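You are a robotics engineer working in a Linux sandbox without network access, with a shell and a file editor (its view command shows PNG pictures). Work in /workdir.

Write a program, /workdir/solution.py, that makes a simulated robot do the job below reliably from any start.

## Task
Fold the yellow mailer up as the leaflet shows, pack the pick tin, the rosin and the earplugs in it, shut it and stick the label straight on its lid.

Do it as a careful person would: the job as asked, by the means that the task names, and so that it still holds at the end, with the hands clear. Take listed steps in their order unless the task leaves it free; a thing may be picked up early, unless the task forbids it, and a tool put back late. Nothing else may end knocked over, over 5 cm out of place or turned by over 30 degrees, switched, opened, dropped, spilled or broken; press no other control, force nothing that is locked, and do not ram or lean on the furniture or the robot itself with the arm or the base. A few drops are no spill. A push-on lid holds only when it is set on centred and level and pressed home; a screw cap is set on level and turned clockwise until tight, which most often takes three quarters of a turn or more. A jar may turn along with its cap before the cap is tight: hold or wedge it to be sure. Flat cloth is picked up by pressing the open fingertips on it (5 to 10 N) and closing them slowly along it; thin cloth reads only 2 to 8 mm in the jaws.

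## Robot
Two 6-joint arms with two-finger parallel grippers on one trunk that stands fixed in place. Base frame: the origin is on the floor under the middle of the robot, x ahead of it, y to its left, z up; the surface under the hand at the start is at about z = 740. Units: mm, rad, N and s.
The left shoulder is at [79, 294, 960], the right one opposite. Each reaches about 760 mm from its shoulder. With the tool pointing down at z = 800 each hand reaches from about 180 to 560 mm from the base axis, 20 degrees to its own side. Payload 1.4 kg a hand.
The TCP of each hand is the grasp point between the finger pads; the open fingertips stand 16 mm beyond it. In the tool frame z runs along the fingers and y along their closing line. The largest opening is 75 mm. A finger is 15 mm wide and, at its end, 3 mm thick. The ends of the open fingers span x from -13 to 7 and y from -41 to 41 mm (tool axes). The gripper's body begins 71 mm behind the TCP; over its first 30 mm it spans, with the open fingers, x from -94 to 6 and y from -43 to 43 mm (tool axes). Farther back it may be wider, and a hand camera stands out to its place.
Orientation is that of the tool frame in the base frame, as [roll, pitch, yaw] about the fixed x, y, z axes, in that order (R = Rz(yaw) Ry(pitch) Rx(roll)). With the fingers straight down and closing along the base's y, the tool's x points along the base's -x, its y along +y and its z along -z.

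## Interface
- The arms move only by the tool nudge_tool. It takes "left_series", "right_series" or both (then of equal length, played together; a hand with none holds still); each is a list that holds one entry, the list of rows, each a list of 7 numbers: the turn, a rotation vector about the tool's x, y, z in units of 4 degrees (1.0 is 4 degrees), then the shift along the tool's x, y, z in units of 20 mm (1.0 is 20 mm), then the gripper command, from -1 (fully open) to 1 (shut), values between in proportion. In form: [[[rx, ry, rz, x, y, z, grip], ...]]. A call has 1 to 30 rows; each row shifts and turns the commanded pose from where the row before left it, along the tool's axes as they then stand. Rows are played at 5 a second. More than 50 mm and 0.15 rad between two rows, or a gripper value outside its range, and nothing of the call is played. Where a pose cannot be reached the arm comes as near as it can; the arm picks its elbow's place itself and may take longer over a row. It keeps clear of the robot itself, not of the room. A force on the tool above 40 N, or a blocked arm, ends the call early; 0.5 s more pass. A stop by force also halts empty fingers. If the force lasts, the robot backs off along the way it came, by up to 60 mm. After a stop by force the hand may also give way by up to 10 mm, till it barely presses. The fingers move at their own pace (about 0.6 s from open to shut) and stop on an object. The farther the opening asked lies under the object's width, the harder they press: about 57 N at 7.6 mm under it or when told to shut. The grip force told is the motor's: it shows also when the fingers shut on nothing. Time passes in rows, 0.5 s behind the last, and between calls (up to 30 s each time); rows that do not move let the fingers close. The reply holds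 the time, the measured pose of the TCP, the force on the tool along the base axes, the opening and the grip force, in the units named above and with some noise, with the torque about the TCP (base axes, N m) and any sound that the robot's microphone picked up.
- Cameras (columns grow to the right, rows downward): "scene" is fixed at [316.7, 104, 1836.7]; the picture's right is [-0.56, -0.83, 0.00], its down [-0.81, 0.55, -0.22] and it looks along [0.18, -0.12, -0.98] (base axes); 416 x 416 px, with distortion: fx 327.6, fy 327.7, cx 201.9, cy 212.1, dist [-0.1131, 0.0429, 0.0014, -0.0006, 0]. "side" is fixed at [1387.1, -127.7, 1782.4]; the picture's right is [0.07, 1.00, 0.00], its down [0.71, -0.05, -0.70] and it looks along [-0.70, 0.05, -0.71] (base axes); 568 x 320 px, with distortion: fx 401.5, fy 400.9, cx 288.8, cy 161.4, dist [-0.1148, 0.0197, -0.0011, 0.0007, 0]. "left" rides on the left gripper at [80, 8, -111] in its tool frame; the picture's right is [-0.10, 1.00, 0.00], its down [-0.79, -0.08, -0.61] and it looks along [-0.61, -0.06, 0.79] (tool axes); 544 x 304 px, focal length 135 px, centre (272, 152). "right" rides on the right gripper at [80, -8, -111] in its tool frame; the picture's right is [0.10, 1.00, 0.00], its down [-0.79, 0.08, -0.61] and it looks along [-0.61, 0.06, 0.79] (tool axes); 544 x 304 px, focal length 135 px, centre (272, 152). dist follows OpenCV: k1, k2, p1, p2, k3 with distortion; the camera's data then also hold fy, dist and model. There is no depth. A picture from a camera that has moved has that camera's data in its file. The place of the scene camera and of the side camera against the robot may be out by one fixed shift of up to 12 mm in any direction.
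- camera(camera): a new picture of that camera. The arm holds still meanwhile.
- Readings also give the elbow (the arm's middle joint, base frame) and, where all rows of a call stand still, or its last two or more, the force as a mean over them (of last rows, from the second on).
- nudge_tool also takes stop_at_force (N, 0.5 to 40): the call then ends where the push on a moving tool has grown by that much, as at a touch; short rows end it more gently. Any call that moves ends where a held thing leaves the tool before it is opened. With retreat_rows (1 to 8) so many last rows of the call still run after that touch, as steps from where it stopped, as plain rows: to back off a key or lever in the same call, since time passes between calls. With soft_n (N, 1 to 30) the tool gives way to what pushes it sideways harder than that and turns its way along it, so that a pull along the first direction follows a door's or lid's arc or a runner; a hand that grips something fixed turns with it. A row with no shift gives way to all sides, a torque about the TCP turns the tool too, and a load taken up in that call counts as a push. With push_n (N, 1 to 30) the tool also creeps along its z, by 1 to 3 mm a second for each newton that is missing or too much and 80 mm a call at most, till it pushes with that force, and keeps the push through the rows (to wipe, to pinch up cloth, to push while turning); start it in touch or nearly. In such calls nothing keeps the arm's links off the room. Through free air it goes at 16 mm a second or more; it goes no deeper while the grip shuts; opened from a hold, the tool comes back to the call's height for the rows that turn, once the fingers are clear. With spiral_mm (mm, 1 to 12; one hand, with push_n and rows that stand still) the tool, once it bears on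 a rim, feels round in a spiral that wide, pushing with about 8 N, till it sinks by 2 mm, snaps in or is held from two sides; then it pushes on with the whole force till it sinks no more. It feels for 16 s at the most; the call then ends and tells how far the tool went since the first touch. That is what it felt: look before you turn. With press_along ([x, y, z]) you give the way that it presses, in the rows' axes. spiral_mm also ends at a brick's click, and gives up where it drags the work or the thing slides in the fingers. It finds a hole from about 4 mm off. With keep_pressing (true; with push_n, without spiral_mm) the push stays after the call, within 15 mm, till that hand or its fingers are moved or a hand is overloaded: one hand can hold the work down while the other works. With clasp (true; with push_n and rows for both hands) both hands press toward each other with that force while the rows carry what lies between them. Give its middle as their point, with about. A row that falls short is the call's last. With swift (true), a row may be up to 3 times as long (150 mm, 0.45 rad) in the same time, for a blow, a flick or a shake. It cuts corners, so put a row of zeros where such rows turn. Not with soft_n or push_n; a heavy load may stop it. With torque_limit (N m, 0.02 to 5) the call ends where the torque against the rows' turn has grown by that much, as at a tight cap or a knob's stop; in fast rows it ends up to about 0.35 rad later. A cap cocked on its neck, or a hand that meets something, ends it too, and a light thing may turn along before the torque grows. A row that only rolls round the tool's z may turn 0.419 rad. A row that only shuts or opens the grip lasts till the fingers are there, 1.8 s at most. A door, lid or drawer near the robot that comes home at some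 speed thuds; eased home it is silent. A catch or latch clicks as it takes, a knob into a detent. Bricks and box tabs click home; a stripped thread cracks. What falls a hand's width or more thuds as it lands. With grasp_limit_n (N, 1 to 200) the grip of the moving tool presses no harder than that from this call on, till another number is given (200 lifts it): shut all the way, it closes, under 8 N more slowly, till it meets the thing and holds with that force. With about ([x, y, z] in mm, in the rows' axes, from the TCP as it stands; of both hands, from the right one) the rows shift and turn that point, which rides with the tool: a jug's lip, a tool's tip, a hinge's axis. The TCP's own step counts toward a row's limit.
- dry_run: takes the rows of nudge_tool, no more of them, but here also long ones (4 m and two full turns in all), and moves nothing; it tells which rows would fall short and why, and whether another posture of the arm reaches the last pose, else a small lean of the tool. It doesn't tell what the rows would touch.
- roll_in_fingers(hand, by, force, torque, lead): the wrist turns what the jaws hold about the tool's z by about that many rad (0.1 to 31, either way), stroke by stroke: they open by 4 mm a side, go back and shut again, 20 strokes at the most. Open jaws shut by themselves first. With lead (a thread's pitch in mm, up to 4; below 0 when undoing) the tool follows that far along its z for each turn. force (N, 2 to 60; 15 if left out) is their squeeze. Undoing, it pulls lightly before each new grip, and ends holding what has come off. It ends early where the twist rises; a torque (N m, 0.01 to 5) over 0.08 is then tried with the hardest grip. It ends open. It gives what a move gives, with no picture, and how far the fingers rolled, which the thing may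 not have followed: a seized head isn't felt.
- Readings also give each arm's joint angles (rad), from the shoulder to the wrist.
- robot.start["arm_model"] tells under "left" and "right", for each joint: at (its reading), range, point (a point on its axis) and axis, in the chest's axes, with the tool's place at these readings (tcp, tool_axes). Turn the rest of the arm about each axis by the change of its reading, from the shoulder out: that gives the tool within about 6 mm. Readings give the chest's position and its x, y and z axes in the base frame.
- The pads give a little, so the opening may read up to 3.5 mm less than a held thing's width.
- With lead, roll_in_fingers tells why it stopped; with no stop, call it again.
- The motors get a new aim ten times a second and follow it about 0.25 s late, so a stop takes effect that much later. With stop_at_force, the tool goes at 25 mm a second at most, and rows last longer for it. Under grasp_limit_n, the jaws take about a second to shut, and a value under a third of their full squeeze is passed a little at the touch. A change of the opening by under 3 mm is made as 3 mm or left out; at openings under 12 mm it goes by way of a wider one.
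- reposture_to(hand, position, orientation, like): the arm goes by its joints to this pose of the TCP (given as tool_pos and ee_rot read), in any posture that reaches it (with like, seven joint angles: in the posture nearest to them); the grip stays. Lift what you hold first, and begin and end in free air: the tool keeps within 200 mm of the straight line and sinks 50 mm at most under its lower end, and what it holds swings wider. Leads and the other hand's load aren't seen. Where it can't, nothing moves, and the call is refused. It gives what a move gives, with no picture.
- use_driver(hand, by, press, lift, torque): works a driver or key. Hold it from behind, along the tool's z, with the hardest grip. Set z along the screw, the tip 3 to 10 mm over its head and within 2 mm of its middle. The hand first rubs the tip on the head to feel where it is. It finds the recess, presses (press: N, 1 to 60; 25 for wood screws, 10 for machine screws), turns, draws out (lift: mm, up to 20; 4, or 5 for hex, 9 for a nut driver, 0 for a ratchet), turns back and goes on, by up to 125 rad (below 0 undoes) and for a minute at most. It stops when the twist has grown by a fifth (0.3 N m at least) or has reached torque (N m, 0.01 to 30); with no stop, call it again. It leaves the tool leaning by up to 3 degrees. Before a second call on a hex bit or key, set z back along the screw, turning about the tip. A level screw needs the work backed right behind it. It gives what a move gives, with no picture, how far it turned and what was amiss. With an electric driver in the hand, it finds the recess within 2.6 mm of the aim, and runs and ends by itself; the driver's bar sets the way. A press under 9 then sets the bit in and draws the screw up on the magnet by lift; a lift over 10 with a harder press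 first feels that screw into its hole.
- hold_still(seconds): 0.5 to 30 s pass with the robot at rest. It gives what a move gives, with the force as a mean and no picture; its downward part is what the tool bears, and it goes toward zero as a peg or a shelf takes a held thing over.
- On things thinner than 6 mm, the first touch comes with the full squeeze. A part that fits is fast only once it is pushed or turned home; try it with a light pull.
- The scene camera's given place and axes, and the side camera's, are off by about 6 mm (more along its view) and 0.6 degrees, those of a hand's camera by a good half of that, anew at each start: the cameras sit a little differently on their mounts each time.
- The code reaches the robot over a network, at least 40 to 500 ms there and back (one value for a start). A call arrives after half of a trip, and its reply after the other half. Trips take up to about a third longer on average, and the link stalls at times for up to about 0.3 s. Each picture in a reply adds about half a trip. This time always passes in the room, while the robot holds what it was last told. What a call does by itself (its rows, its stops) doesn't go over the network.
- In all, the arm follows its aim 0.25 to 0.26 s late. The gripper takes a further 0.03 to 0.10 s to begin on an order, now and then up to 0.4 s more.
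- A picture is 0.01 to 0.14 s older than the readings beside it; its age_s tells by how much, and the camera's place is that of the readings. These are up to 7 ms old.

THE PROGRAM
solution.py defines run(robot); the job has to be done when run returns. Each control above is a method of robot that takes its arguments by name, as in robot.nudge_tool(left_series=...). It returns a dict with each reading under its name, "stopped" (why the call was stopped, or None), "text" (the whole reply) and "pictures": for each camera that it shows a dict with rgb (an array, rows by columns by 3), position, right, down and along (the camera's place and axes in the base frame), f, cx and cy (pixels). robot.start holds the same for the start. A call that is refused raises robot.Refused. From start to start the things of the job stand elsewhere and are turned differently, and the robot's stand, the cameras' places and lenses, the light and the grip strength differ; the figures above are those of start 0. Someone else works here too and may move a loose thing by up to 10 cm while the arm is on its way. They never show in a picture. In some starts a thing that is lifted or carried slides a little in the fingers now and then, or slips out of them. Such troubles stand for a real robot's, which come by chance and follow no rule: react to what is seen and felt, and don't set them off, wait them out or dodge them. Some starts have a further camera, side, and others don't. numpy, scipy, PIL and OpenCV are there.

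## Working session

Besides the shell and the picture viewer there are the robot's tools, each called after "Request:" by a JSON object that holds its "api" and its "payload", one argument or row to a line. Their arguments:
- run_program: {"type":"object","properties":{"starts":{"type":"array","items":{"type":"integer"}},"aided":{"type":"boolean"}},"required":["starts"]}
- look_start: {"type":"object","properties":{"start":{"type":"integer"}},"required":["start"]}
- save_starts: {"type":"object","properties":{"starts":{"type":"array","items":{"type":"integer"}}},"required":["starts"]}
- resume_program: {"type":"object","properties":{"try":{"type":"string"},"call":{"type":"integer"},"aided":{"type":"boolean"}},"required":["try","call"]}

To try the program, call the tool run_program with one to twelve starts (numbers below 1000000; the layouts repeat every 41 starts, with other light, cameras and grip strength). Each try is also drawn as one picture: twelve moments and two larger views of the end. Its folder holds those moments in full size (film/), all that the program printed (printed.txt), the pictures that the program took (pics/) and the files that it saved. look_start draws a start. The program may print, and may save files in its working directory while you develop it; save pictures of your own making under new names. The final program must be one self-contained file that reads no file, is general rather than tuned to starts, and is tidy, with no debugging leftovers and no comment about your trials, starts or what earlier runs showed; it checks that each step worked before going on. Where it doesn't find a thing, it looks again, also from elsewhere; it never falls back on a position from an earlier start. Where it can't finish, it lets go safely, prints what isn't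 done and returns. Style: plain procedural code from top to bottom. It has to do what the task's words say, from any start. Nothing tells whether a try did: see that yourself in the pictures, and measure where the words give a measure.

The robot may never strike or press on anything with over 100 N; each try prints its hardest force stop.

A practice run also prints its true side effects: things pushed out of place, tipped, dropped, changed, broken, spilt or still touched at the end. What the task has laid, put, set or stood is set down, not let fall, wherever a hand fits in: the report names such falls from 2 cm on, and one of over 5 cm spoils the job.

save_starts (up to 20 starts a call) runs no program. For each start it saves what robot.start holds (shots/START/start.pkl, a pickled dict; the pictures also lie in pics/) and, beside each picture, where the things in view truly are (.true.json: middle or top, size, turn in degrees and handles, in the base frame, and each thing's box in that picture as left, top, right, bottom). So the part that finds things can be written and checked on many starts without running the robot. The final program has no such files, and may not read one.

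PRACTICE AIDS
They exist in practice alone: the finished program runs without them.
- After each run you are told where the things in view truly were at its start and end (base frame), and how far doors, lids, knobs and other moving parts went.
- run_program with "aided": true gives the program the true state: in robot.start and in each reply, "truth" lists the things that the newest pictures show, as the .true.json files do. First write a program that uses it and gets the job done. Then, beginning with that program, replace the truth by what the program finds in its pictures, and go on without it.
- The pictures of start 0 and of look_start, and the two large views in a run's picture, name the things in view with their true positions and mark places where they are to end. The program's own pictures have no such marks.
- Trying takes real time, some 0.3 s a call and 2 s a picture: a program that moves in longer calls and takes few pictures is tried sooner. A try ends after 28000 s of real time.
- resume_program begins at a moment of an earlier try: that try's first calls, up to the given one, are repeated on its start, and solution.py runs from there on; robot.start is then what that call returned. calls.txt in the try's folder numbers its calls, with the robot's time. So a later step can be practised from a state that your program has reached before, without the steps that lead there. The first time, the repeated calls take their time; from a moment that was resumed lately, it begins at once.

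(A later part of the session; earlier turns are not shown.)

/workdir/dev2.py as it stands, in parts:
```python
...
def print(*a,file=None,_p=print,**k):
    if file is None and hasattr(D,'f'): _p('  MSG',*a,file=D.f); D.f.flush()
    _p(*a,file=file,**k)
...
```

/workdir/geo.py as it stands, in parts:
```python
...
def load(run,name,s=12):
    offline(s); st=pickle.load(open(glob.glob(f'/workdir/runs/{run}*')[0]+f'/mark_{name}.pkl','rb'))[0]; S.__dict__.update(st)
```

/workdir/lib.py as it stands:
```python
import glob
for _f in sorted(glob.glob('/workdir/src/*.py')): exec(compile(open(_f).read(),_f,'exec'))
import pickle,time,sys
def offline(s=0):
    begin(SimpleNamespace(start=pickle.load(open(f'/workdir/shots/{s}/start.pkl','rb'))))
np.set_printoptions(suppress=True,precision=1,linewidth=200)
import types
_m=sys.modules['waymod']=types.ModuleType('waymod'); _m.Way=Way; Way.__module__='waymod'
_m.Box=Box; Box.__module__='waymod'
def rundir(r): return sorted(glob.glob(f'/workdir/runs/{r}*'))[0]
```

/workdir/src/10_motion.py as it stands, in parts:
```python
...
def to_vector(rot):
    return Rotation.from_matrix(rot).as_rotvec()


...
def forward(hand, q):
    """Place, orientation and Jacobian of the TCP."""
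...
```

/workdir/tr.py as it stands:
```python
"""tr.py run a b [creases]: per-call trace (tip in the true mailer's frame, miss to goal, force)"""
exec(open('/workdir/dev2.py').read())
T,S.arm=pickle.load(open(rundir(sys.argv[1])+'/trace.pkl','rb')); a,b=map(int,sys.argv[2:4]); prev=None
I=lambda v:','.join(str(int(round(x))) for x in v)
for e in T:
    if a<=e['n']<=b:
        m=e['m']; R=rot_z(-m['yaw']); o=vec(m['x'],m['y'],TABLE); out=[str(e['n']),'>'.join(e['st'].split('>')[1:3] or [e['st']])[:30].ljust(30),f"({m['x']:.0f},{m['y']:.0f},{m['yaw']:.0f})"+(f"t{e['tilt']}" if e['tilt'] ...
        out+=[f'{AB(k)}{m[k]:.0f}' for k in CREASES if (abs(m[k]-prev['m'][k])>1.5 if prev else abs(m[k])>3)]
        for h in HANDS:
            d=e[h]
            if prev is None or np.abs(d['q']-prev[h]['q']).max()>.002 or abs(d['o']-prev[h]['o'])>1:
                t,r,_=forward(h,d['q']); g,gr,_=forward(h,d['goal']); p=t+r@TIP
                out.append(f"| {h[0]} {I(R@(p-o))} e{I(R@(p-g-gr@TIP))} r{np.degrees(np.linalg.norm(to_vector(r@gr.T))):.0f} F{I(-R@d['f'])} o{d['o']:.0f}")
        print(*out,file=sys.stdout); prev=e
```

View /workdir/v/m.png

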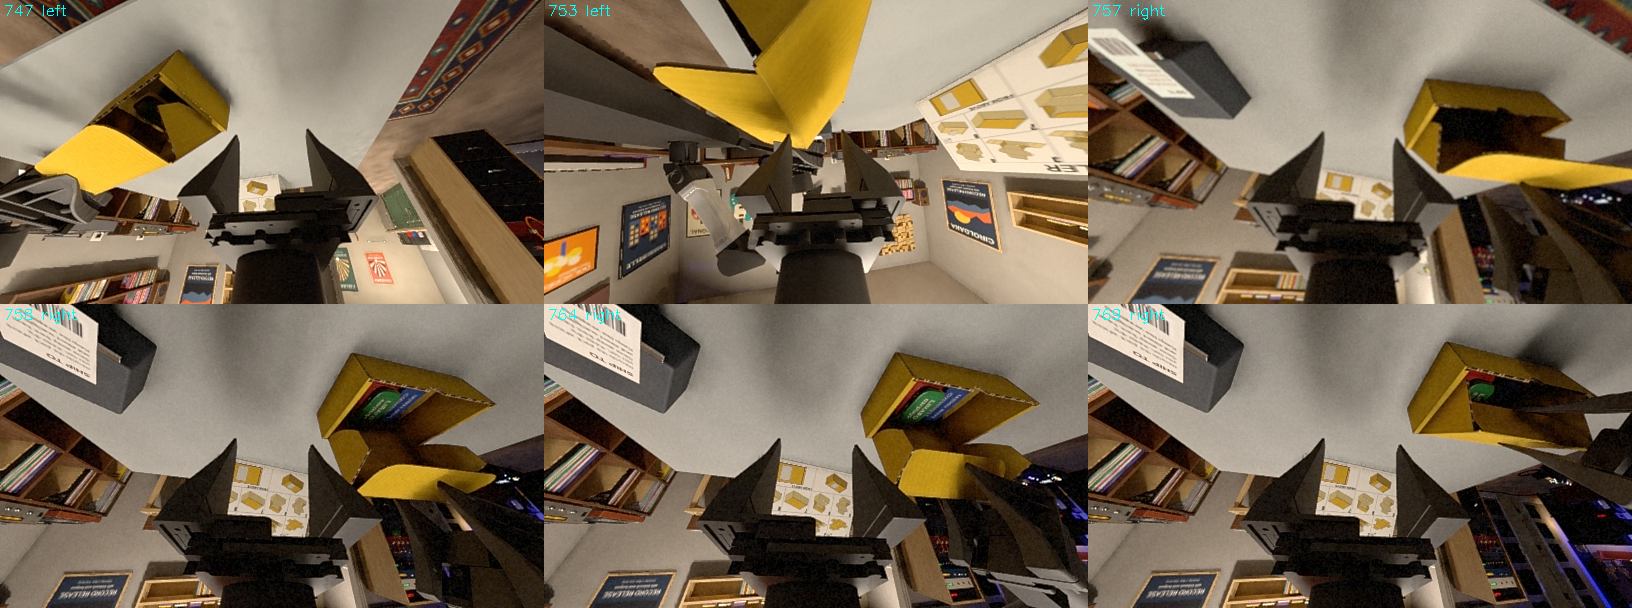

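```bash
cd /workdir && cat > t.py <<'E'
exec(open('/workdir/dev2.py').read())
import re
for d in sorted(glob.glob('runs/087_*')):
    T,S.arm=pickle.load(open(d+'/trace.pkl','rb')); out=[]; last={h:0 for h in HANDS}
    for e,nx in zip(T,T[1:]):
        if 'observe' in e['st'] and nx['n']>e['n']+2:
            for h in HANDS:
                t,r,_=forward(h,e[h]['q']); g,gr,_=forward(h,e[h]['goal']); a=np.degrees(np.linalg.norm(to_vector(r@gr.T)))
                if abs(a-last[h])>1.3: out.append(f"{e['n']}{h[0]}:{a:.1f}/{np.linalg.norm(t-g):.0f}"); last[h]=a
    stops=[l.split()[1] for l in open(d+'/out.txt') if 'limit' in l and l.startswith('  !')]
    lid=[e for e in T if 'shut_lid' in e['st']]
    ck=[f"{b['model']['lid']:.0f}/{a['m']['lid']:.0f},{b['model']['tuck']:.0f}/{a['m']['tuck']:.0f}" for a,b in zip(lid,lid[1:]) if b['n']==a['n']+2 and a['model']['tuck']!=b['model']['tuck'] and b['model']['tuck']>95 and 'fold_tuck:6' not in a['st']]
    lab=[round(e['m']['lid']) for e in T if 'lay_label' in e['st']]
    print(d[9:],out,'stops',stops,'maxtuck',round(max(e['m']['tuck'] for e in T if e['m'])),ck,'minlid',min(lab or [0]))
E
python t.py; python tr.py 087_start8 333 350 | cut -c1-180
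```

```text
start1 ['565l:1.4/3'] stops [] maxtuck 124 ['18/18,122/118', '68/66,116/118'] minlid 91
start11 ['542l:1.4/5'] stops [] maxtuck 129 ['10/15,121/122', '67/64,125/126'] minlid 91
start14 ['602l:1.4/6'] stops [] maxtuck 129 ['10/12,126/124', '67/65,121/126'] minlid 91
start19 ['146r:1.3/7', '638l:1.4/3'] stops [] maxtuck 136 ['9/11,124/124', '56/55,133/134'] minlid 82
start24 [] stops [] maxtuck 0 [] minlid 0
start26 ['406r:1.4/9', '411r:0.1/2'] stops [] maxtuck 128 ['10/13,124/124', '69/68,119/122'] minlid 91
start3 [] stops [] maxtuck 0 [] minlid 0
start30 ['439l:3.9/9', '515l:0.7/2'] stops ['423'] maxtuck 136 ['9/7,131/130', '57/57,134/136'] minlid 81
start38 ['600l:1.3/5'] stops [] maxtuck 138 ['8/6,132/131', '34/38,115/112', '72/71,111/113'] minlid 91
start4 ['327l:1.7/2', '327r:1.4/7', '582r:3.6/3'] stops ['320', '562'] maxtuck 80 [] minlid 0
start5 ['454l:3.6/3', '530l:0.4/1'] stops [] maxtuck 127 ['11/10,124/118', '64/63,121/123'] minlid 91
start8 ['371l:1.4/4', '371r:1.8/6', '597r:3.8/4'] stops ['364', '491', '577'] maxtuck 71 [] minlid 0
333 fold_ear:317>let_go:60         (398,-1,1) front78 back60 LBE82 LW-14 RFE5 RBE76 | l 5,35,40 e0,-3,-1 r1 F0,0,2 o0 | r 20,-167,45 e-6,-2,-18 r1 F0,0,1 o0
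334 attempt:79><lambda             (398,-1,1) | l 5,216,162 e3,0,2 r1 F-2,0,0 o75
335 attempt:79><lambda             (398,-1,1) | r -11,-218,143 e-6,-4,-17 r0 F-2,0,0 o75
339 fold_ear:315>hold_bottom:303   (398,-1,1) | l 5,215,162 e4,0,2 r1 F0,0,2 o75 | r -15,-34,21 e-9,-3,-20 r1 F2,1,-1 o0
340 fold_ear:315>hold_bottom:303   (398,-1,1) | r -15,-34,7 e-8,-3,-9 r1 F2,3,-10 o0
341 fold_ear:315>hold_bottom:303   (398,-1,1) | r -18,-37,-1 e-12,-6,-7 r2 F3,5,-32 o0
342 fold_ear:316>bend_over:291     (398,-1,1) | l -108,167,36 e-1,-1,-2 r1 F0,0,-1 o0
343 fold_ear:316>bend_over:292     (398,-1,1) | l -105,162,27 e-4,3,-3 r1 F0,-1,-2 o0
344 fold_ear:316>bend_over:293     (398,-1,1) | l -102,160,28 e-1,0,-2 r1 F0,-1,-1 o0
345 fold_ear:316>bend_over:294     (398,-1,1) | l -84,138,10 e2,-1,-1 r0 F0,-1,-2 o0
346 fold_ear:316>bend_over:295     (398,-1,1) LFE144 | l -38,69,18 e-2,1,-1 r1 F1,-2,-1 o0 | r -18,-37,-1 e-11,-5,-6 r2 F4,5,-32 o0
347 fold_ear:316>bend_over:296     (398,-1,1) | l -38,69,18 e-1,0,-1 r1 F1,-1,-1 o0 | r -18,-37,-1 e-11,-6,-6 r2 F4,5,-32 o0
348 fold_ear:316>bend_over:297     (398,-1,1) LFE86 | l -41,159,53 e2,-1,0 r1 F-1,1,1 o0
349 fold_ear:317>let_go:59         (398,-1,1) | r -15,-33,7 e3,4,2 r2 F0,2,-10 o0
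350 fold_ear:317>let_go:60         (398,-1,1) | r -25,-39,21 e-7,-1,-19 r1 F0,0,0 o0
```

```bash
cd /workdir; wc -l src/*.py; cat src/10_motion.py
```

```text
  355 src/10_motion.py
  409 src/20_vision.py
  123 src/25_paths.py
   52 src/30_survey.py
  106 src/35_things.py
   69 src/38_observe.py
  424 src/40_fold.py
  142 src/50_pack.py
  107 src/60_lid.py
   71 src/70_label.py
   76 src/90_run.py
 1934 total
"""Fold the mailer, pack it, shut it and label it.

Lengths are in mm, forces in N, angles of poses and creases in degrees.
"""
import contextlib
import itertools
import re
from collections import namedtuple
from types import SimpleNamespace

import cv2
import numpy as np
from scipy.ndimage import map_coordinates
from scipy.sparse.csgraph import dijkstra
from scipy.spatial.distance import cdist
from scipy.spatial.transform import Rotation

HANDS = ('left', 'right')
SIDE = {'left': 1, 'right': -1}
OTHER = {'left': 'right', 'right': 'left'}
TABLE = 740.0
UP = np.array([0.0, 0.0, 1.0])

S = SimpleNamespace()  # the robot and all that is known so far


class Mishap(Exception):
    """A move did not go as planned; its step may be tried again."""


class GiveUp(Exception):
    """A step of the job cannot be done."""


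# ---------------------------------------------------------------- geometry

def turn(axis, rad):
    x, y, z = axis
    k = np.array([[0, -z, y], [z, 0, -x], [-y, x, 0]])
    return np.eye(3) + np.sin(rad) * k + (1 - np.cos(rad)) * k @ k


def rot_x(deg):
    return turn((1, 0, 0), np.radians(deg))


def rot_y(deg):
    return turn((0, 1, 0), np.radians(deg))


def rot_z(deg):
    return turn((0, 0, 1), np.radians(deg))


def from_vector(vector):
    size = np.linalg.norm(vector)
    return turn(vector / size, size) if size > 1e-12 else np.eye(3)


def to_vector(rot):
    return Rotation.from_matrix(rot).as_rotvec()


def vec(*values):
    return np.array(values, float)


def unit(vector):
    return vector / np.linalg.norm(vector, axis=-1, keepdims=True).clip(1e-9)


def limited(vector, size):
    return unit(vector) * min(np.linalg.norm(vector), size)


def cos(deg):
    return np.cos(np.radians(deg))


def sin(deg):
    return np.sin(np.radians(deg))


def wrap(deg, period=360):
    return (deg + period / 2) % period - period / 2


def between(*keys, parts=5):
    return [values for start, end in zip(keys, keys[1:]) for values in np.linspace(start, end, parts + 1)[1:]]


def tool(yaw=0, tilt=0, roll=0, spin=0):
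    """Tool pointing down, its fingers tilted ahead and rolled to the left, all turned by yaw."""
    return rot_z(yaw) @ rot_x(roll) @ rot_y(-tilt) @ np.diag([-1.0, 1, -1]) @ rot_z(spin)


# ---------------------------------------------------------------- arms

JOINTS = [0, 1, 3, 4, 5, 6]                         # the readings that belong to real joints
STIFFNESS = vec(80, 80, 80, 10, 10, 10)             # N m / rad
STICTION = vec(4.5, 14, 11, 7, 7.5, 7) / 1000       # rad by which a joint trails its aim
TIP = vec(0, 0, 14)                                 # end of the shut fingers in the tool frame
EYE, GAZE = vec(80, 0, -111), vec(-0.61, 0, 0.79)   # place and axis of the hand's camera in the tool frame
OPEN, SHUT = 75, 0
SLACK = 15                                          # degrees that the tool may be off where a joint is at its end
POSTURES = vec(0.5, 0.7, 1.4, 0.7, 1.57, 1.2), vec(0.5, 0.7, 1.4, 0.7, 1.57, -1.2)

Way = namedtuple('Way', 'point rot force tip jaws', defaults=((0, 0, 0), TIP, None))
Box = namedtuple('Box', 'middle yaw size')
STAND = Box(vec(0, 0, 825), 0, (320, 900, 50))      # the plate that carries the arms


def read_arm(hand):
    model = S.reading['arm_model'][hand]
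    chest = np.array(S.reading['chest position'])
    return SimpleNamespace(
        at=np.array(model['at'])[JOINTS], limits=np.array(model['range'])[JOINTS],
        points=np.array(model['point'])[JOINTS] + chest, axes=unit(np.array(model['axis'])[JOINTS]),
        tcp=np.array(model['tcp']) + chest, rot=Rotation.from_matrix(np.array(model['tool_axes']).T).as_matrix(),
        aim=read_pose(hand), offset=np.zeros(6), mount=np.zeros(6), opening=OPEN, load=[], source=None, holding=None)


def forward(hand, q):
    """Place, orientation and Jacobian of the TCP."""
    arm = S.arm[hand]
    rot, shift, points, axes = np.eye(3), np.zeros(3), [], []
    for point, axis, angle in zip(arm.points, arm.axes, q - arm.at):
        points.append(rot @ point + shift)
        axes.append(rot @ axis)
        rot = rot @ turn(axis, angle)
        shift = points[-1] - rot @ point
    tcp = rot @ arm.tcp + shift
    return tcp, rot @ arm.rot, np.vstack([np.cross(axes, tcp - points).T, np.transpose(axes)])


def joint_range(hand):
    arm = S.arm[hand]
    return (arm.limits + arm.offset[:, None] + [0.03, -0.03]).T


def clear_of_stand(way):
    """The way with the tool leaning ahead as far as its camera needs to keep off the robot's stand."""
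    lever = way.rot @ (EYE - way.tip)
    eye = way.point + lever
    lack = STAND.size[0] / 2 + 47 - max(0, eye[2] - 885) - eye[0]
    return way._replace(rot=rot_y(np.degrees(max(lack, 0) / max(lever[2], 60))) @ way.rot)


def joints_for(hand, way, near=None, slack=SLACK):
    """Joint angles that put the tip at its point, with the tool turned as asked or at most slack degrees
    otherwise; None where there are none."""
    low, high = joint_range(hand)
    way, best = clear_of_stand(way), (slack, None)
    for q in (S.arm[hand].goal if near is None else near, *POSTURES):
        for count in range(40):
            tcp, rot, jacobian = forward(hand, q)
            miss, twist = way.point - tcp - rot @ way.tip, to_vector(way.rot @ rot.T)
            weight, damping = (200, 25) if count < 8 else (25, 500)
            jacobian = np.vstack([jacobian[:3] + np.cross(jacobian[3:].T, rot @ way.tip).T, weight * jacobian[3:]])
            for _ in range(2):
                change = np.linalg.solve(jacobian.T @ jacobian + damping * np.eye(6),
                                         jacobian.T @ np.r_[miss, weight * twist])
                jacobian[:, ((q <= low) & (change < 0)) | ((q >= high) & (change > 0))] = 0
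            if np.abs(change).max() < 2e-4 and (count > 8 or np.linalg.norm(twist) < 1e-3):
                break
            q = np.clip(q + change * min(1, 0.4 / np.abs(change).max()), low, high)
        askew = np.degrees(np.linalg.norm(twist))
        if np.linalg.norm(miss) < 1.5 and askew < best[0]:
            best = askew, q
            if near is not None or askew < 1:
                break
    return best[1]


def read_joints(hand):
    return np.array(S.reading[hand + '_joint angles'])[JOINTS]


def read_pose(hand):
    return (np.array(S.reading[hand + '_tool_pos']),
            Rotation.from_euler('xyz', S.reading[hand + '_ee_rot']).as_matrix())


def where(hand, tip=TIP):
    """Where a point of the tool really is, and how the tool is turned."""
    tcp, rot, _ = forward(hand, read_joints(hand) + S.arm[hand].offset)
    return Way(tcp + rot @ tip, rot, tip=tip)


def lag(hand):
    """The way from the fingertips to where they are meant to be."""
    tcp, rot, _ = forward(hand, S.arm[hand].goal)
    return tcp + rot @ TIP - where(hand).point


def felt(hand):
    return np.array(S.reading.get(hand + '_mean force', S.reading[hand + '_contact_force']))


def opening(hand):
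    return S.reading[hand + '_opening']


def take_over(hand):
    """Plan on from where the arm has come to rest."""
    arm = S.arm[hand]
    arm.goal, arm.force, arm.drift = read_joints(hand) + arm.offset, np.zeros(3), np.zeros(6)


def motor_aim(hand, motors):
    arm = S.arm[hand]
    return *forward(hand, np.clip(motors, *(arm.limits + [0.005, -0.005]).T))[:2], arm.opening


def aim_for(hand, q, force, tip):
    """The pose to command so that the soft arm rests at q while its tip pushes with this force."""
    arm = S.arm[hand]
    arm.drift = np.clip(arm.drift + (q - arm.goal) / 0.004, -1, 1)
    arm.goal, arm.force = q, force
    _, rot, jacobian = forward(hand, q)
    torque = (jacobian[:3].T @ force + jacobian[3:].T @ np.cross(rot @ tip, force)) / 1000
    motors = q - arm.offset + torque / STIFFNESS + arm.drift * STICTION
    return motor_aim(hand, motors)


def plan(hand, ways, step):
    """Aims that lead the tip along straight lines through these ways."""
    arm, aims = S.arm[hand], []
    for way in ways:
        arm.opening = arm.opening if way.jaws is None else way.jaws
        tcp, rot, _ = forward(hand, arm.goal)
        point, force, swing = tcp + rot @ way.tip, arm.force, to_vector(rot.T @ way.rot)
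        rows = np.linalg.norm([way.point - point, swing, way.force - force], axis=1) / (step, 0.1, 4)
        rows = max(1, int(np.ceil(rows.max() - 0.02)))
        for share in np.arange(1, rows + 1) / rows:
            between = Way(point + share * (way.point - point), rot @ from_vector(share * swing), tip=way.tip)
            q = joints_for(hand, between, arm.goal)
            if q is None or np.abs(q - arm.goal).max() > 0.7:
                take_over(hand)
                raise Mishap(f'the {hand} hand cannot reach {np.round(between.point)}')
            aims.append(aim_for(hand, q, force + share * (way.force - force), way.tip))
    return aims


def in_steps(hand, aims):
    """These aims, with more in between where a row cannot go that far."""
    steps, (start, facing) = [], S.arm[hand].aim
    for tcp, rot, jaws in aims:
        swing = to_vector(facing.T @ rot)
        parts = int(max(np.linalg.norm(tcp - start) / 49, np.linalg.norm(swing) / 0.147)) + 1
        steps += [(start + share * (tcp - start), facing @ from_vector(share * swing), jaws)
                  for share in np.arange(1, parts + 1) / parts]
        start, facing = tcp, rot
    return steps


def row_to(hand, tcp, rot, jaws):
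    (start, facing), S.arm[hand].aim = S.arm[hand].aim, (tcp, rot)
    return [*(np.degrees(to_vector(facing.T @ rot)) / 4).tolist(), *(facing.T @ (tcp - start) / 20).tolist(),
            float(1 - 2 * jaws / OPEN)]


def play(aims, rest=0, **options):
    """Play the aims of one or both hands. Any stop takes the aims of both hands away,
    so a hand that holds something down is given its own back."""
    moving, trouble = list(aims), None
    while any(aims.values()) or rest:
        aims = {hand: in_steps(hand, aims[hand]) for hand in aims}
        count, rest = max(map(len, aims.values())) + rest, 0
        for hand, steps in aims.items():
            steps += (steps[-1:] or [(*S.arm[hand].aim, S.arm[hand].opening)]) * (count - len(steps))
        S.reading = S.robot.nudge_tool(**options, **{hand + '_series': [[row_to(hand, *aim) for aim in steps[:30]]]
                                                     for hand, steps in aims.items()})
        S.clicks += S.reading['text'].count('click')
        stop = S.reading['stopped']
        lost = re.search(r'row (\d+).*held thing left', stop or '')
        aims = {hand: steps[int(lost[1]) - 1 if lost else 30:] for hand, steps in aims.items()}
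        if stop:
            for hand in HANDS:
                aims.setdefault(hand, [] if trouble else [(*S.arm[hand].aim, S.arm[hand].opening)])
                S.arm[hand].aim = read_pose(hand)
        if not lost and (stop or 'out of reach' in S.reading['text']):
            for hand in HANDS if trouble else moving:
                S.arm[hand].aim = read_pose(hand)
                take_over(hand)
            aims = {hand: aims[hand] for hand in aims if not trouble and hand not in moving}
            trouble, options = stop or 'a pose was out of reach', {}
    if trouble:
        raise Mishap(trouble)


def move(hand, *ways, step=30, rest=0, jaws=None, **options):
    """Lead the tip along straight lines, by step mm a row."""
    if jaws is not None:
        S.arm[hand].opening = jaws
    play({hand: plan(hand, ways, step)}, rest, **options)


def plan_swing(hand, ways):
    """Aims that turn all joints evenly from way to way."""
    arm, aims = S.arm[hand], []
    for way in ways:
        start, end = arm.goal, joints_for(hand, way)
        if end is None:
            take_over(hand)
            raise Mishap(f'the {hand} hand cannot reach {np.round(way.point)}')
        rows = int(np.linalg.norm((end - start) * vec(1.3, 1, 1, 1, 1, 1)) / 0.12) + 1
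        aims += [aim_for(hand, start + (end - start) * row / rows, np.zeros(3), TIP) for row in range(1, rows + 1)]
    return aims


def swing(hand, *ways, rest=0, jaws=None):
    """Go through free air."""
    if jaws is not None:
        S.arm[hand].opening = jaws
    play({hand: plan_swing(hand, ways)}, rest)


def settle(hand, within=1.5):
    """Take up what the joints' friction has left of the last move."""
    arm = S.arm[hand]
    for _ in range(3):
        miss = arm.goal - arm.offset - read_joints(hand)
        if np.linalg.norm(forward(hand, arm.goal)[0] - where(hand, np.zeros(3)).point) < within:
            return
        off = np.abs(miss) > 0.002
        onward = arm.drift * miss > 0
        drift = np.where(onward, arm.drift + miss / STICTION, 0.9 * np.sign(miss))
        arm.drift = np.where(off, drift, 0).clip(-2.5, 2.5)
        play({hand: [motor_aim(hand, arm.goal - arm.offset + arm.drift * STICTION)]}, rest=1)


def follow(hand, ways, across, most=3):
    """Take the ways one by one; while a load keeps the tip off its place along the direction across, push harder."""
    extra = 0
    for way in ways:
        move(hand, way._replace(force=way.force + extra * across), step=10, rest=1)
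        extra = np.clip(extra + (way.point - where(hand, way.tip).point) @ across / 9, -most, most)


def set_jaws(hand, width, rest=3, **options):
    S.arm[hand].opening = width
    play({hand: []}, rest, **options)


def wait(seconds):
    S.reading = S.robot.hold_still(seconds=seconds)


def begin(robot):
    S.robot, S.reading = robot, robot.start
    S.arm = {hand: read_arm(hand) for hand in HANDS}
    S.things, S.clicks, S.latched, S.fallen = {'stand': STAND}, 0, [], []
    for hand in HANDS:
        take_over(hand)
```

```bash
cd /workdir; cat src/38_observe.py; cat src/90_run.py; cat dev2.py
```

```text
# ---------------------------------------------------------------- looking at the work

LOOKOUTS = (0, 215, 160, -10, 20), (-60, 240, 190, -25, 5), (20, 260, 200, -15, 10)   # x, y, z, yaw, tilt


def lookout(hand, number=0):
    x, y, z, *angles = LOOKOUTS[number]
    return Way(vec(np.clip(S.mailer['x'], 345, 430) + x, S.mailer['y'] + SIDE[hand] * y, TABLE + z), hand_tool(hand, *angles))


def observe(*changed):
    """Look at the mailer with both hands; changed names the creases that may be far from what is expected.
    As long as the views do not bear out what is made of them, look from elsewhere too."""
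    S.views, best = [], (0, None)
    for number in range(len(LOOKOUTS)):
        for hand in HANDS:
            attempt('looking', lambda: travel(hand, lookout(hand, number), None if S.arm[hand].load else OPEN, rest=1))
        S.views += [snap(hand) for hand in HANDS]
        snap('scene')
        doubted = [name for name in CREASES if S.mailer[name] > 10 and not name.endswith('rim')] * (number > 0)
        mailer = track(S.views, S.mailer, list(dict.fromkeys([*changed, *doubted])))
        best = max(best, (agreement(S.views, mailer), mailer), key=lambda pair: pair[0])
        if best[0] > 0.6:
            break
    if best[0] < 0.4:
        raise GiveUp('the mailer is not to be seen as it should be')
    S.mailer = best[1]


def glance(hand, *changed):
    """Follow the mailer with one picture from a hand that waits beside it."""
    views = [snap(hand)]
    mailer = track(views, S.mailer, changed)
    if agreement(views, mailer) > 0.5:
        S.mailer.update({name: mailer[name] for name in ('x', 'y', 'yaw', *changed)})


def seek(name, places, floor=TABLE):
    """Find a thing, looking down from one of these places after the other and then from right above it."""
    def look_down(x, y, within):
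        above = np.clip(x, 230, 520)
        rot = hand_tool(hand, 0, np.clip((above - 400) / 6, -15, 20))
        view = look(hand, Way(vec(above, y, floor), rot, tip=TIP + (15, 0, 110)), OPEN)
        return find_label(view) if name == 'label' else find_item(view, name, vec(x, y, floor), within)

    hand = 'right' if name == 'label' else 'left'
    for place in places:
        with contextlib.suppress(Mishap):
            box, exact = look_down(*place, 220)
            if box and (not exact or np.hypot(*(box.middle[:2] - place)) > 50):
                box, exact = look_down(*box.middle[:2], 60)
            if exact:
                return box
    raise GiveUp(f'the {name} was not found')


def seek_item(name):
    known = [S.things.pop(name).middle[:2]] if name in S.things else []
    S.things[name] = seek(name, known + [(380, 290), (260, 320), (520, 300), (400, 430), (400, 170), (280, 170), (560, 160)])
    return S.things[name]


def seek_label():
    known = [S.label.middle[:2]] if hasattr(S, 'label') else []
    S.label = seek('label', known + [(380, -420), (380, -300), (330, -520), (480, -450)], TABLE + LABEL_HEIGHT)
    middle = S.label.middle + rot_z(S.label.yaw) @ (38, 0, -LABEL_HEIGHT / 2)
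    S.things.update(feeder=Box(middle, S.label.yaw, FEEDER), label=S.label)


# ---------------------------------------------------------------- the job

def prepare():
    survey()
    seek_label()
    S.work = np.clip(S.mailer['x'], 345, 385), max(corners_of(S.things['feeder'])[:, 1].max() + 330, 0)
    travel('right', home('right'))
    make_room()
    observe()


def raise_walls():
    for wall in ('back', 'front'):
        achieve(f'raising the {wall} wall', lambda: S.mailer[wall] > 70, lambda: raise_wall(wall),
                wall, f'{RAISING[wall][0]} {wall} ear', 'left wing', tries=5)


def fold_ears():
    for wall, hand in itertools.product(('back', 'front'), HANDS):
        ear = f'{hand} {wall} ear'
        achieve(f'folding in the {ear}', lambda: S.mailer[ear] > 72, lambda: fold_ear(hand, wall), ear, wall)
    for wall in ('back', 'front'):
        achieve(f'straightening the {wall} wall', lambda: S.mailer[wall] > 79, lambda: straighten(wall), wall)


def fold_sides():
    for hand in HANDS:
        achieve(f'folding the {hand} side', lambda: hand in S.latched, lambda: fold_side(hand),
                hand + ' outer', hand + ' inner', tries=8)


def pack_items():
    put_at(385, 10, 0, within=(25, 6))
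    for name in PACKED:
        achieve(f'packing the {name}', lambda: lies_in_box(name), lambda: pack(name))


def shut_box():
    put_at(388, 10, 2, within=(25, 7))
    for hand in HANDS:
        wing = hand + ' wing'
        achieve(f'folding the {wing}', lambda: S.mailer[wing] > 82, lambda: fold_wing(hand), wing)
    achieve('shutting the lid', lambda: S.mailer['lid'] > 81, shut_lid, 'lid')


def label_box():
    achieve('sticking the label on', label_on_lid, stick_label, 'lid', tries=3)
    achieve('pressing the lid home', lambda: S.mailer['lid'] > 85, press_lid, 'lid', tries=3)


def put_back():
    """Lay whatever is in the hands down where it was taken from, and draw back."""
    for hand, arm in S.arm.items():
        with contextlib.suppress(Mishap):
            if arm.load:
                take_over(hand)
                travel(hand, raised(arm.source, 50))
                move(hand, arm.source, step=6, rest=1)
                arm.load = []
    withdraw()


STEPS = prepare, raise_walls, fold_ears, fold_sides, pack_items, shut_box, label_box


def run(robot):
    begin(robot)
    for number, step in enumerate(STEPS):
        try:
            step()
        except (GiveUp, Mishap, robot.Refused) as trouble:
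            print(f'Stopped: {trouble}. Not done:', ', '.join(left.__name__.replace('_', ' ') for left in STEPS[number:]))
            put_back()
            return
exec(open('/workdir/lib.py').read())
import traceback,os,copy
D=SimpleNamespace(trace=[],n=0,log=[],truth={},t0=time.time(),tag='',off=None,stage=0,cheat=True,k=0)
SHORT=lambda t:t.replace('yellow mailer ','')
class Wrap:
    def __init__(s,r): s._r=r; s.start=r.start; s.Refused=r.Refused
    def __getattr__(s,k):
        f=getattr(s._r,k)
        def g(**a):
            r=f(**a); D.n+=1
            for t in r.get('truth') or []: D.truth[SHORT(t['name'])]=dict(t,n=D.n)
            if k=='camera':
                D.log.append(dict(n=D.n,cam=a['camera'],pic=r['pictures'][a['camera']],reading={x:y for x,y in S.reading.items() if x not in('pictures','truth','text')},truth=copy.deepcopy(D.truth),arm=copy.deepcopy(S.arm),mailer=dict(getattr(S,'mailer',{})),things=dict(S.things),tag=D.tag,by=sys._getframe(2).f_code.co_name,off=D.off))
            elif k!='dry_run':
                try: D.trace.append(dict(n=D.n,t=r['time'],st=stack(),m=true_mailer() if D.off else None,fresh=[SHORT(t['name']) for t in r.get('truth') or []],tilt=D.truth.get('yellow mailer',{}).get('tilt'),z=D.truth.get('yellow mailer',{}).get('centre',[0,0,0])[2],model=dict(getattr(S,'mailer',{})),things={x:D.truth[x] for x in (*ITEMS,'label') if x in D.truth},
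                    **{h:dict(q=np.array(r[h+'_joint angles'])[JOINTS]+S.arm[h].offset,goal=S.arm[h].goal,want=S.arm[h].force,f=r.get(h+'_mean force',r[h+'_contact_force']),o=r[h+'_opening'],g=r[h+'_grip_force']) for h in HANDS}))
                except Exception as e: P('trace',repr(e))
                odd=[l[:150] for l in r['text'].split('\n') if l and not l.startswith(('left_','right_','time','chest','stops so','stopped in','left joints','right joints','truth'))]
                if odd or (r['stopped'] and 'held thing' not in r['stopped']): P('  !',D.n,stack(),(r['stopped'] or '')[:90],odd)
            return r
        return g
def stack():
    return '>'.join(f'{f.name}:{f.lineno}' for f in traceback.extract_stack() if '/src/' in f.filename and f.filename.split('/')[-1][:2] not in('10','90') and f.name not in('achieve',))
def P(*a):
    print(*[np.round(x,1).tolist() if isinstance(x,(np.ndarray,float)) else x for x in a],file=D.f); D.f.flush()
def mark(name):
    pickle.dump(({k:v for k,v in S.__dict__.items() if k!='robot'},D.n,D.truth,D.off,D.stage),open(f'mark_{D.n}.pkl','wb')); P(f'== {D.n} t{S.reading["time"]:.0f} r{time.time()-D.t0:.0f}',name)
def tname(k):
    if k in('front','back'): return k+' wall'
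    if k in('lid','tuck'): return k.replace('tuck','tuck flap')
    return k.replace('outer','outer wall').replace('inner','inner wall').replace('rim','wall top').replace('wing','lid wing')
def to_cal(p,off=None):
    c0,c1,a=off or D.off; p=vec(*p); return np.r_[c1+(rot_z(a)@np.r_[p[:2]-c0,0])[:2],p[2:]]
def true_mailer(truth=None,off=None,base=None):
    truth=truth or D.truth; m=dict(base or S.mailer)
    for k in CREASES:
        v=truth.get(tname(k),{}).get('now')
        if v is not None: m[k]=v
    t=truth['yellow mailer']; c,yaw=vec(*t['centre']),t['yaw']+90; l=truth.get('lid')
    if l and l.get('n',0)>t.get('n',0) and l['now']>60:
        a=l['axis']; yaw=np.degrees(np.arctan2(a[0],-a[1])); c=vec(*l['pivot'])-rot_z(yaw)@(59+74*cos(m['back']),0,0)
    p=to_cal(c,off); m.update(x=p[0],y=p[1],yaw=wrap(yaw+(off or D.off)[2])); return m
AB=lambda k:''.join(w[0] for w in k.split()).upper() if ' ' in k else k
def state(m,ks=None): return f"({m['x']:.0f},{m['y']:.0f},{m['yaw']:.1f}) "+' '.join(f'{AB(k)}{m[k]:.0f}' for k in (ks or CREASES) if ks or abs(m[k])>6)
def thing_error(name,box):
    t=D.truth.get(name)
    return '' if not t else f"{name} {np.round(box.middle[:2]).tolist()} yaw {box.yaw:.0f} err {np.round(box.middle[:2]-to_cal(t['centre'])[:2],1).tolist()} {wrap(box.yaw-t['yaw']-D.off[2]-90*(name=='label'),180):.1f}"
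_survey,_observe,_achieve,_seek,_put_at,_agreement,_lies=survey,observe,achieve,seek,put_at,agreement,lies_in_box
def agreement(v,m): D.q=getattr(D,'q',[])+[round(_agreement(v,m),2)]; return D.q[-1]
def lies_in_box(name):
    r=_lies(name)
    if not D.off or name not in D.truth: return r
    m=true_mailer(); p=rot_z(-m['yaw'])@(to_cal(D.truth[name]['centre'])-(m['x'],m['y'],TABLE)); t=abs(p[0])<40 and abs(p[1])<80 and p[2]<50
    if t or r: P('   in box',name,p,'tilt',D.truth[name].get('tilt'),'seen',r)
    return t if D.cheat else r
def survey():
    _survey(); t=D.truth.get('yellow mailer')
    if t: D.off=(vec(*t['centre'][:2]),pose()[:2],wrap(S.mailer['yaw']-t['yaw']-90)); P('cal',pose(),'off',D.off[1]-D.off[0],D.off[2])
    mark('surveyed')
def observe(*ks):
    expected=dict(S.mailer); D.tag=','.join(ks); D.q=[]; r=None
    try: _observe(*ks)
    except GiveUp:
        if not(D.cheat and D.off): raise
    D.tag=''
    if D.off:
        m=true_mailer(base=expected); bad=' '.join(f'{AB(k)}{S.mailer[k]-m[k]:+.0f}' for k in m if abs(S.mailer[k]-m[k])>(2.5 if k in'xy' else 1.5 if k=='yaw' else 6))
        P('   T',state(m),'tilt%s'%D.truth['yellow mailer'].get('tilt') if D.truth['yellow mailer'].get('tilt') else '','|',*D.q,bad)
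        if D.cheat: S.mailer=m
    else: P('   V',state(S.mailer),*D.q)
    return r
def seek(name,*a):
    b=_seek(name,*a)
    if D.off and (name=='label' or D.stage>0 or name not in D.__dict__): P('   saw',thing_error(name,b)); D.__dict__[name]=1
    return b
def achieve(what,is_done,step,*a,**k):
    def marked(): mark(what); step()
    return _achieve(what,is_done,marked,*a,**k)
def print(*a,file=None,_p=print,**k):
    if file is None and hasattr(D,'f'): _p('  MSG',*a,file=D.f); D.f.flush()
    _p(*a,file=file,**k)
def where_things():
    m=true_mailer(); out=[]
    for k in (*ITEMS,'label'):
        t=D.truth.get(k)
        if t: out.append(f"{k} {np.round(rot_z(-m['yaw'])@(to_cal(t['centre'])-(m['x'],m['y'],TABLE))).tolist()} yaw {wrap(t['yaw']+D.off[2]+90*(k=='label')-m['yaw'],180):.1f} tilt {t.get('tilt')}")
    P('   '+'; '.join(out))
def full(res=None,cheat=True,upto=99,then=None):
    def run(robot):
        D.f=open('out.txt','w'); D.cheat=cheat
        if res:
            for r,c in res:
                z=pickle.load(open(f'/workdir/runs/{r}/mark_{c}.pkl','rb'))
                if abs(z[0]['reading']['time']-robot.start['time'])<3 and np.allclose(z[0]['reading']['left_joint angles'],robot.start['left_joint angles'],atol=.01): break
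            else: raise Exception('no mark')
            st,D.n,D.truth,D.off,D.stage=z; S.fallen=[]; S.__dict__.update(st); S.robot=Wrap(robot); P('resumed',r,c)
        else:
            begin(Wrap(robot))
            for t in robot.start.get('truth') or []: D.truth[SHORT(t['name'])]=dict(t,n=0)
        try:
            if then: then()
            else:
                for D.stage in range(D.stage,min(upto,len(STEPS))):
                    if D.stage: mark('stage '+STEPS[D.stage].__name__)
                    STEPS[D.stage]()
                    if D.off and D.stage>=4: where_things()
        except Exception as e: P('FAILED',repr(e),'>'.join(f'{f.name}:{f.lineno}' for f in traceback.extract_tb(e.__traceback__)[1:]))
        finally:
            pickle.dump(D.log,open('log.pkl','wb')); pickle.dump((D.trace,S.arm),open('trace.pkl','wb')); P('end call',D.n,'t',round(S.reading['time']),'real',round(time.time()-D.t0),'cpu',round(time.process_time()))
    return run
def load_mark(run,call):
    st,D.n,D.truth,D.off,D.stage=pickle.load(open(rundir(run)+f'/mark_{call}.pkl','rb')); S.__dict__.update(st)
def gaps(h,q):
    c,r=balls_at(h,q); c=c[0]; o,ro=balls_at(OTHER[h],S.arm[OTHER[h]].goal); g={'arm':(cdist(c,o[0])-ro).min(1)-r,'card':card_distance(c,S.mailer)-r,'table':c[:,2]-TABLE-r}
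    g.update({k:box_distance(c,b)-r for k,b in S.things.items()}); return {k:(round(v.min()),int(v.argmin()),np.round(c[v.argmin()]).tolist()) for k,v in g.items() if v.min()<30}
```

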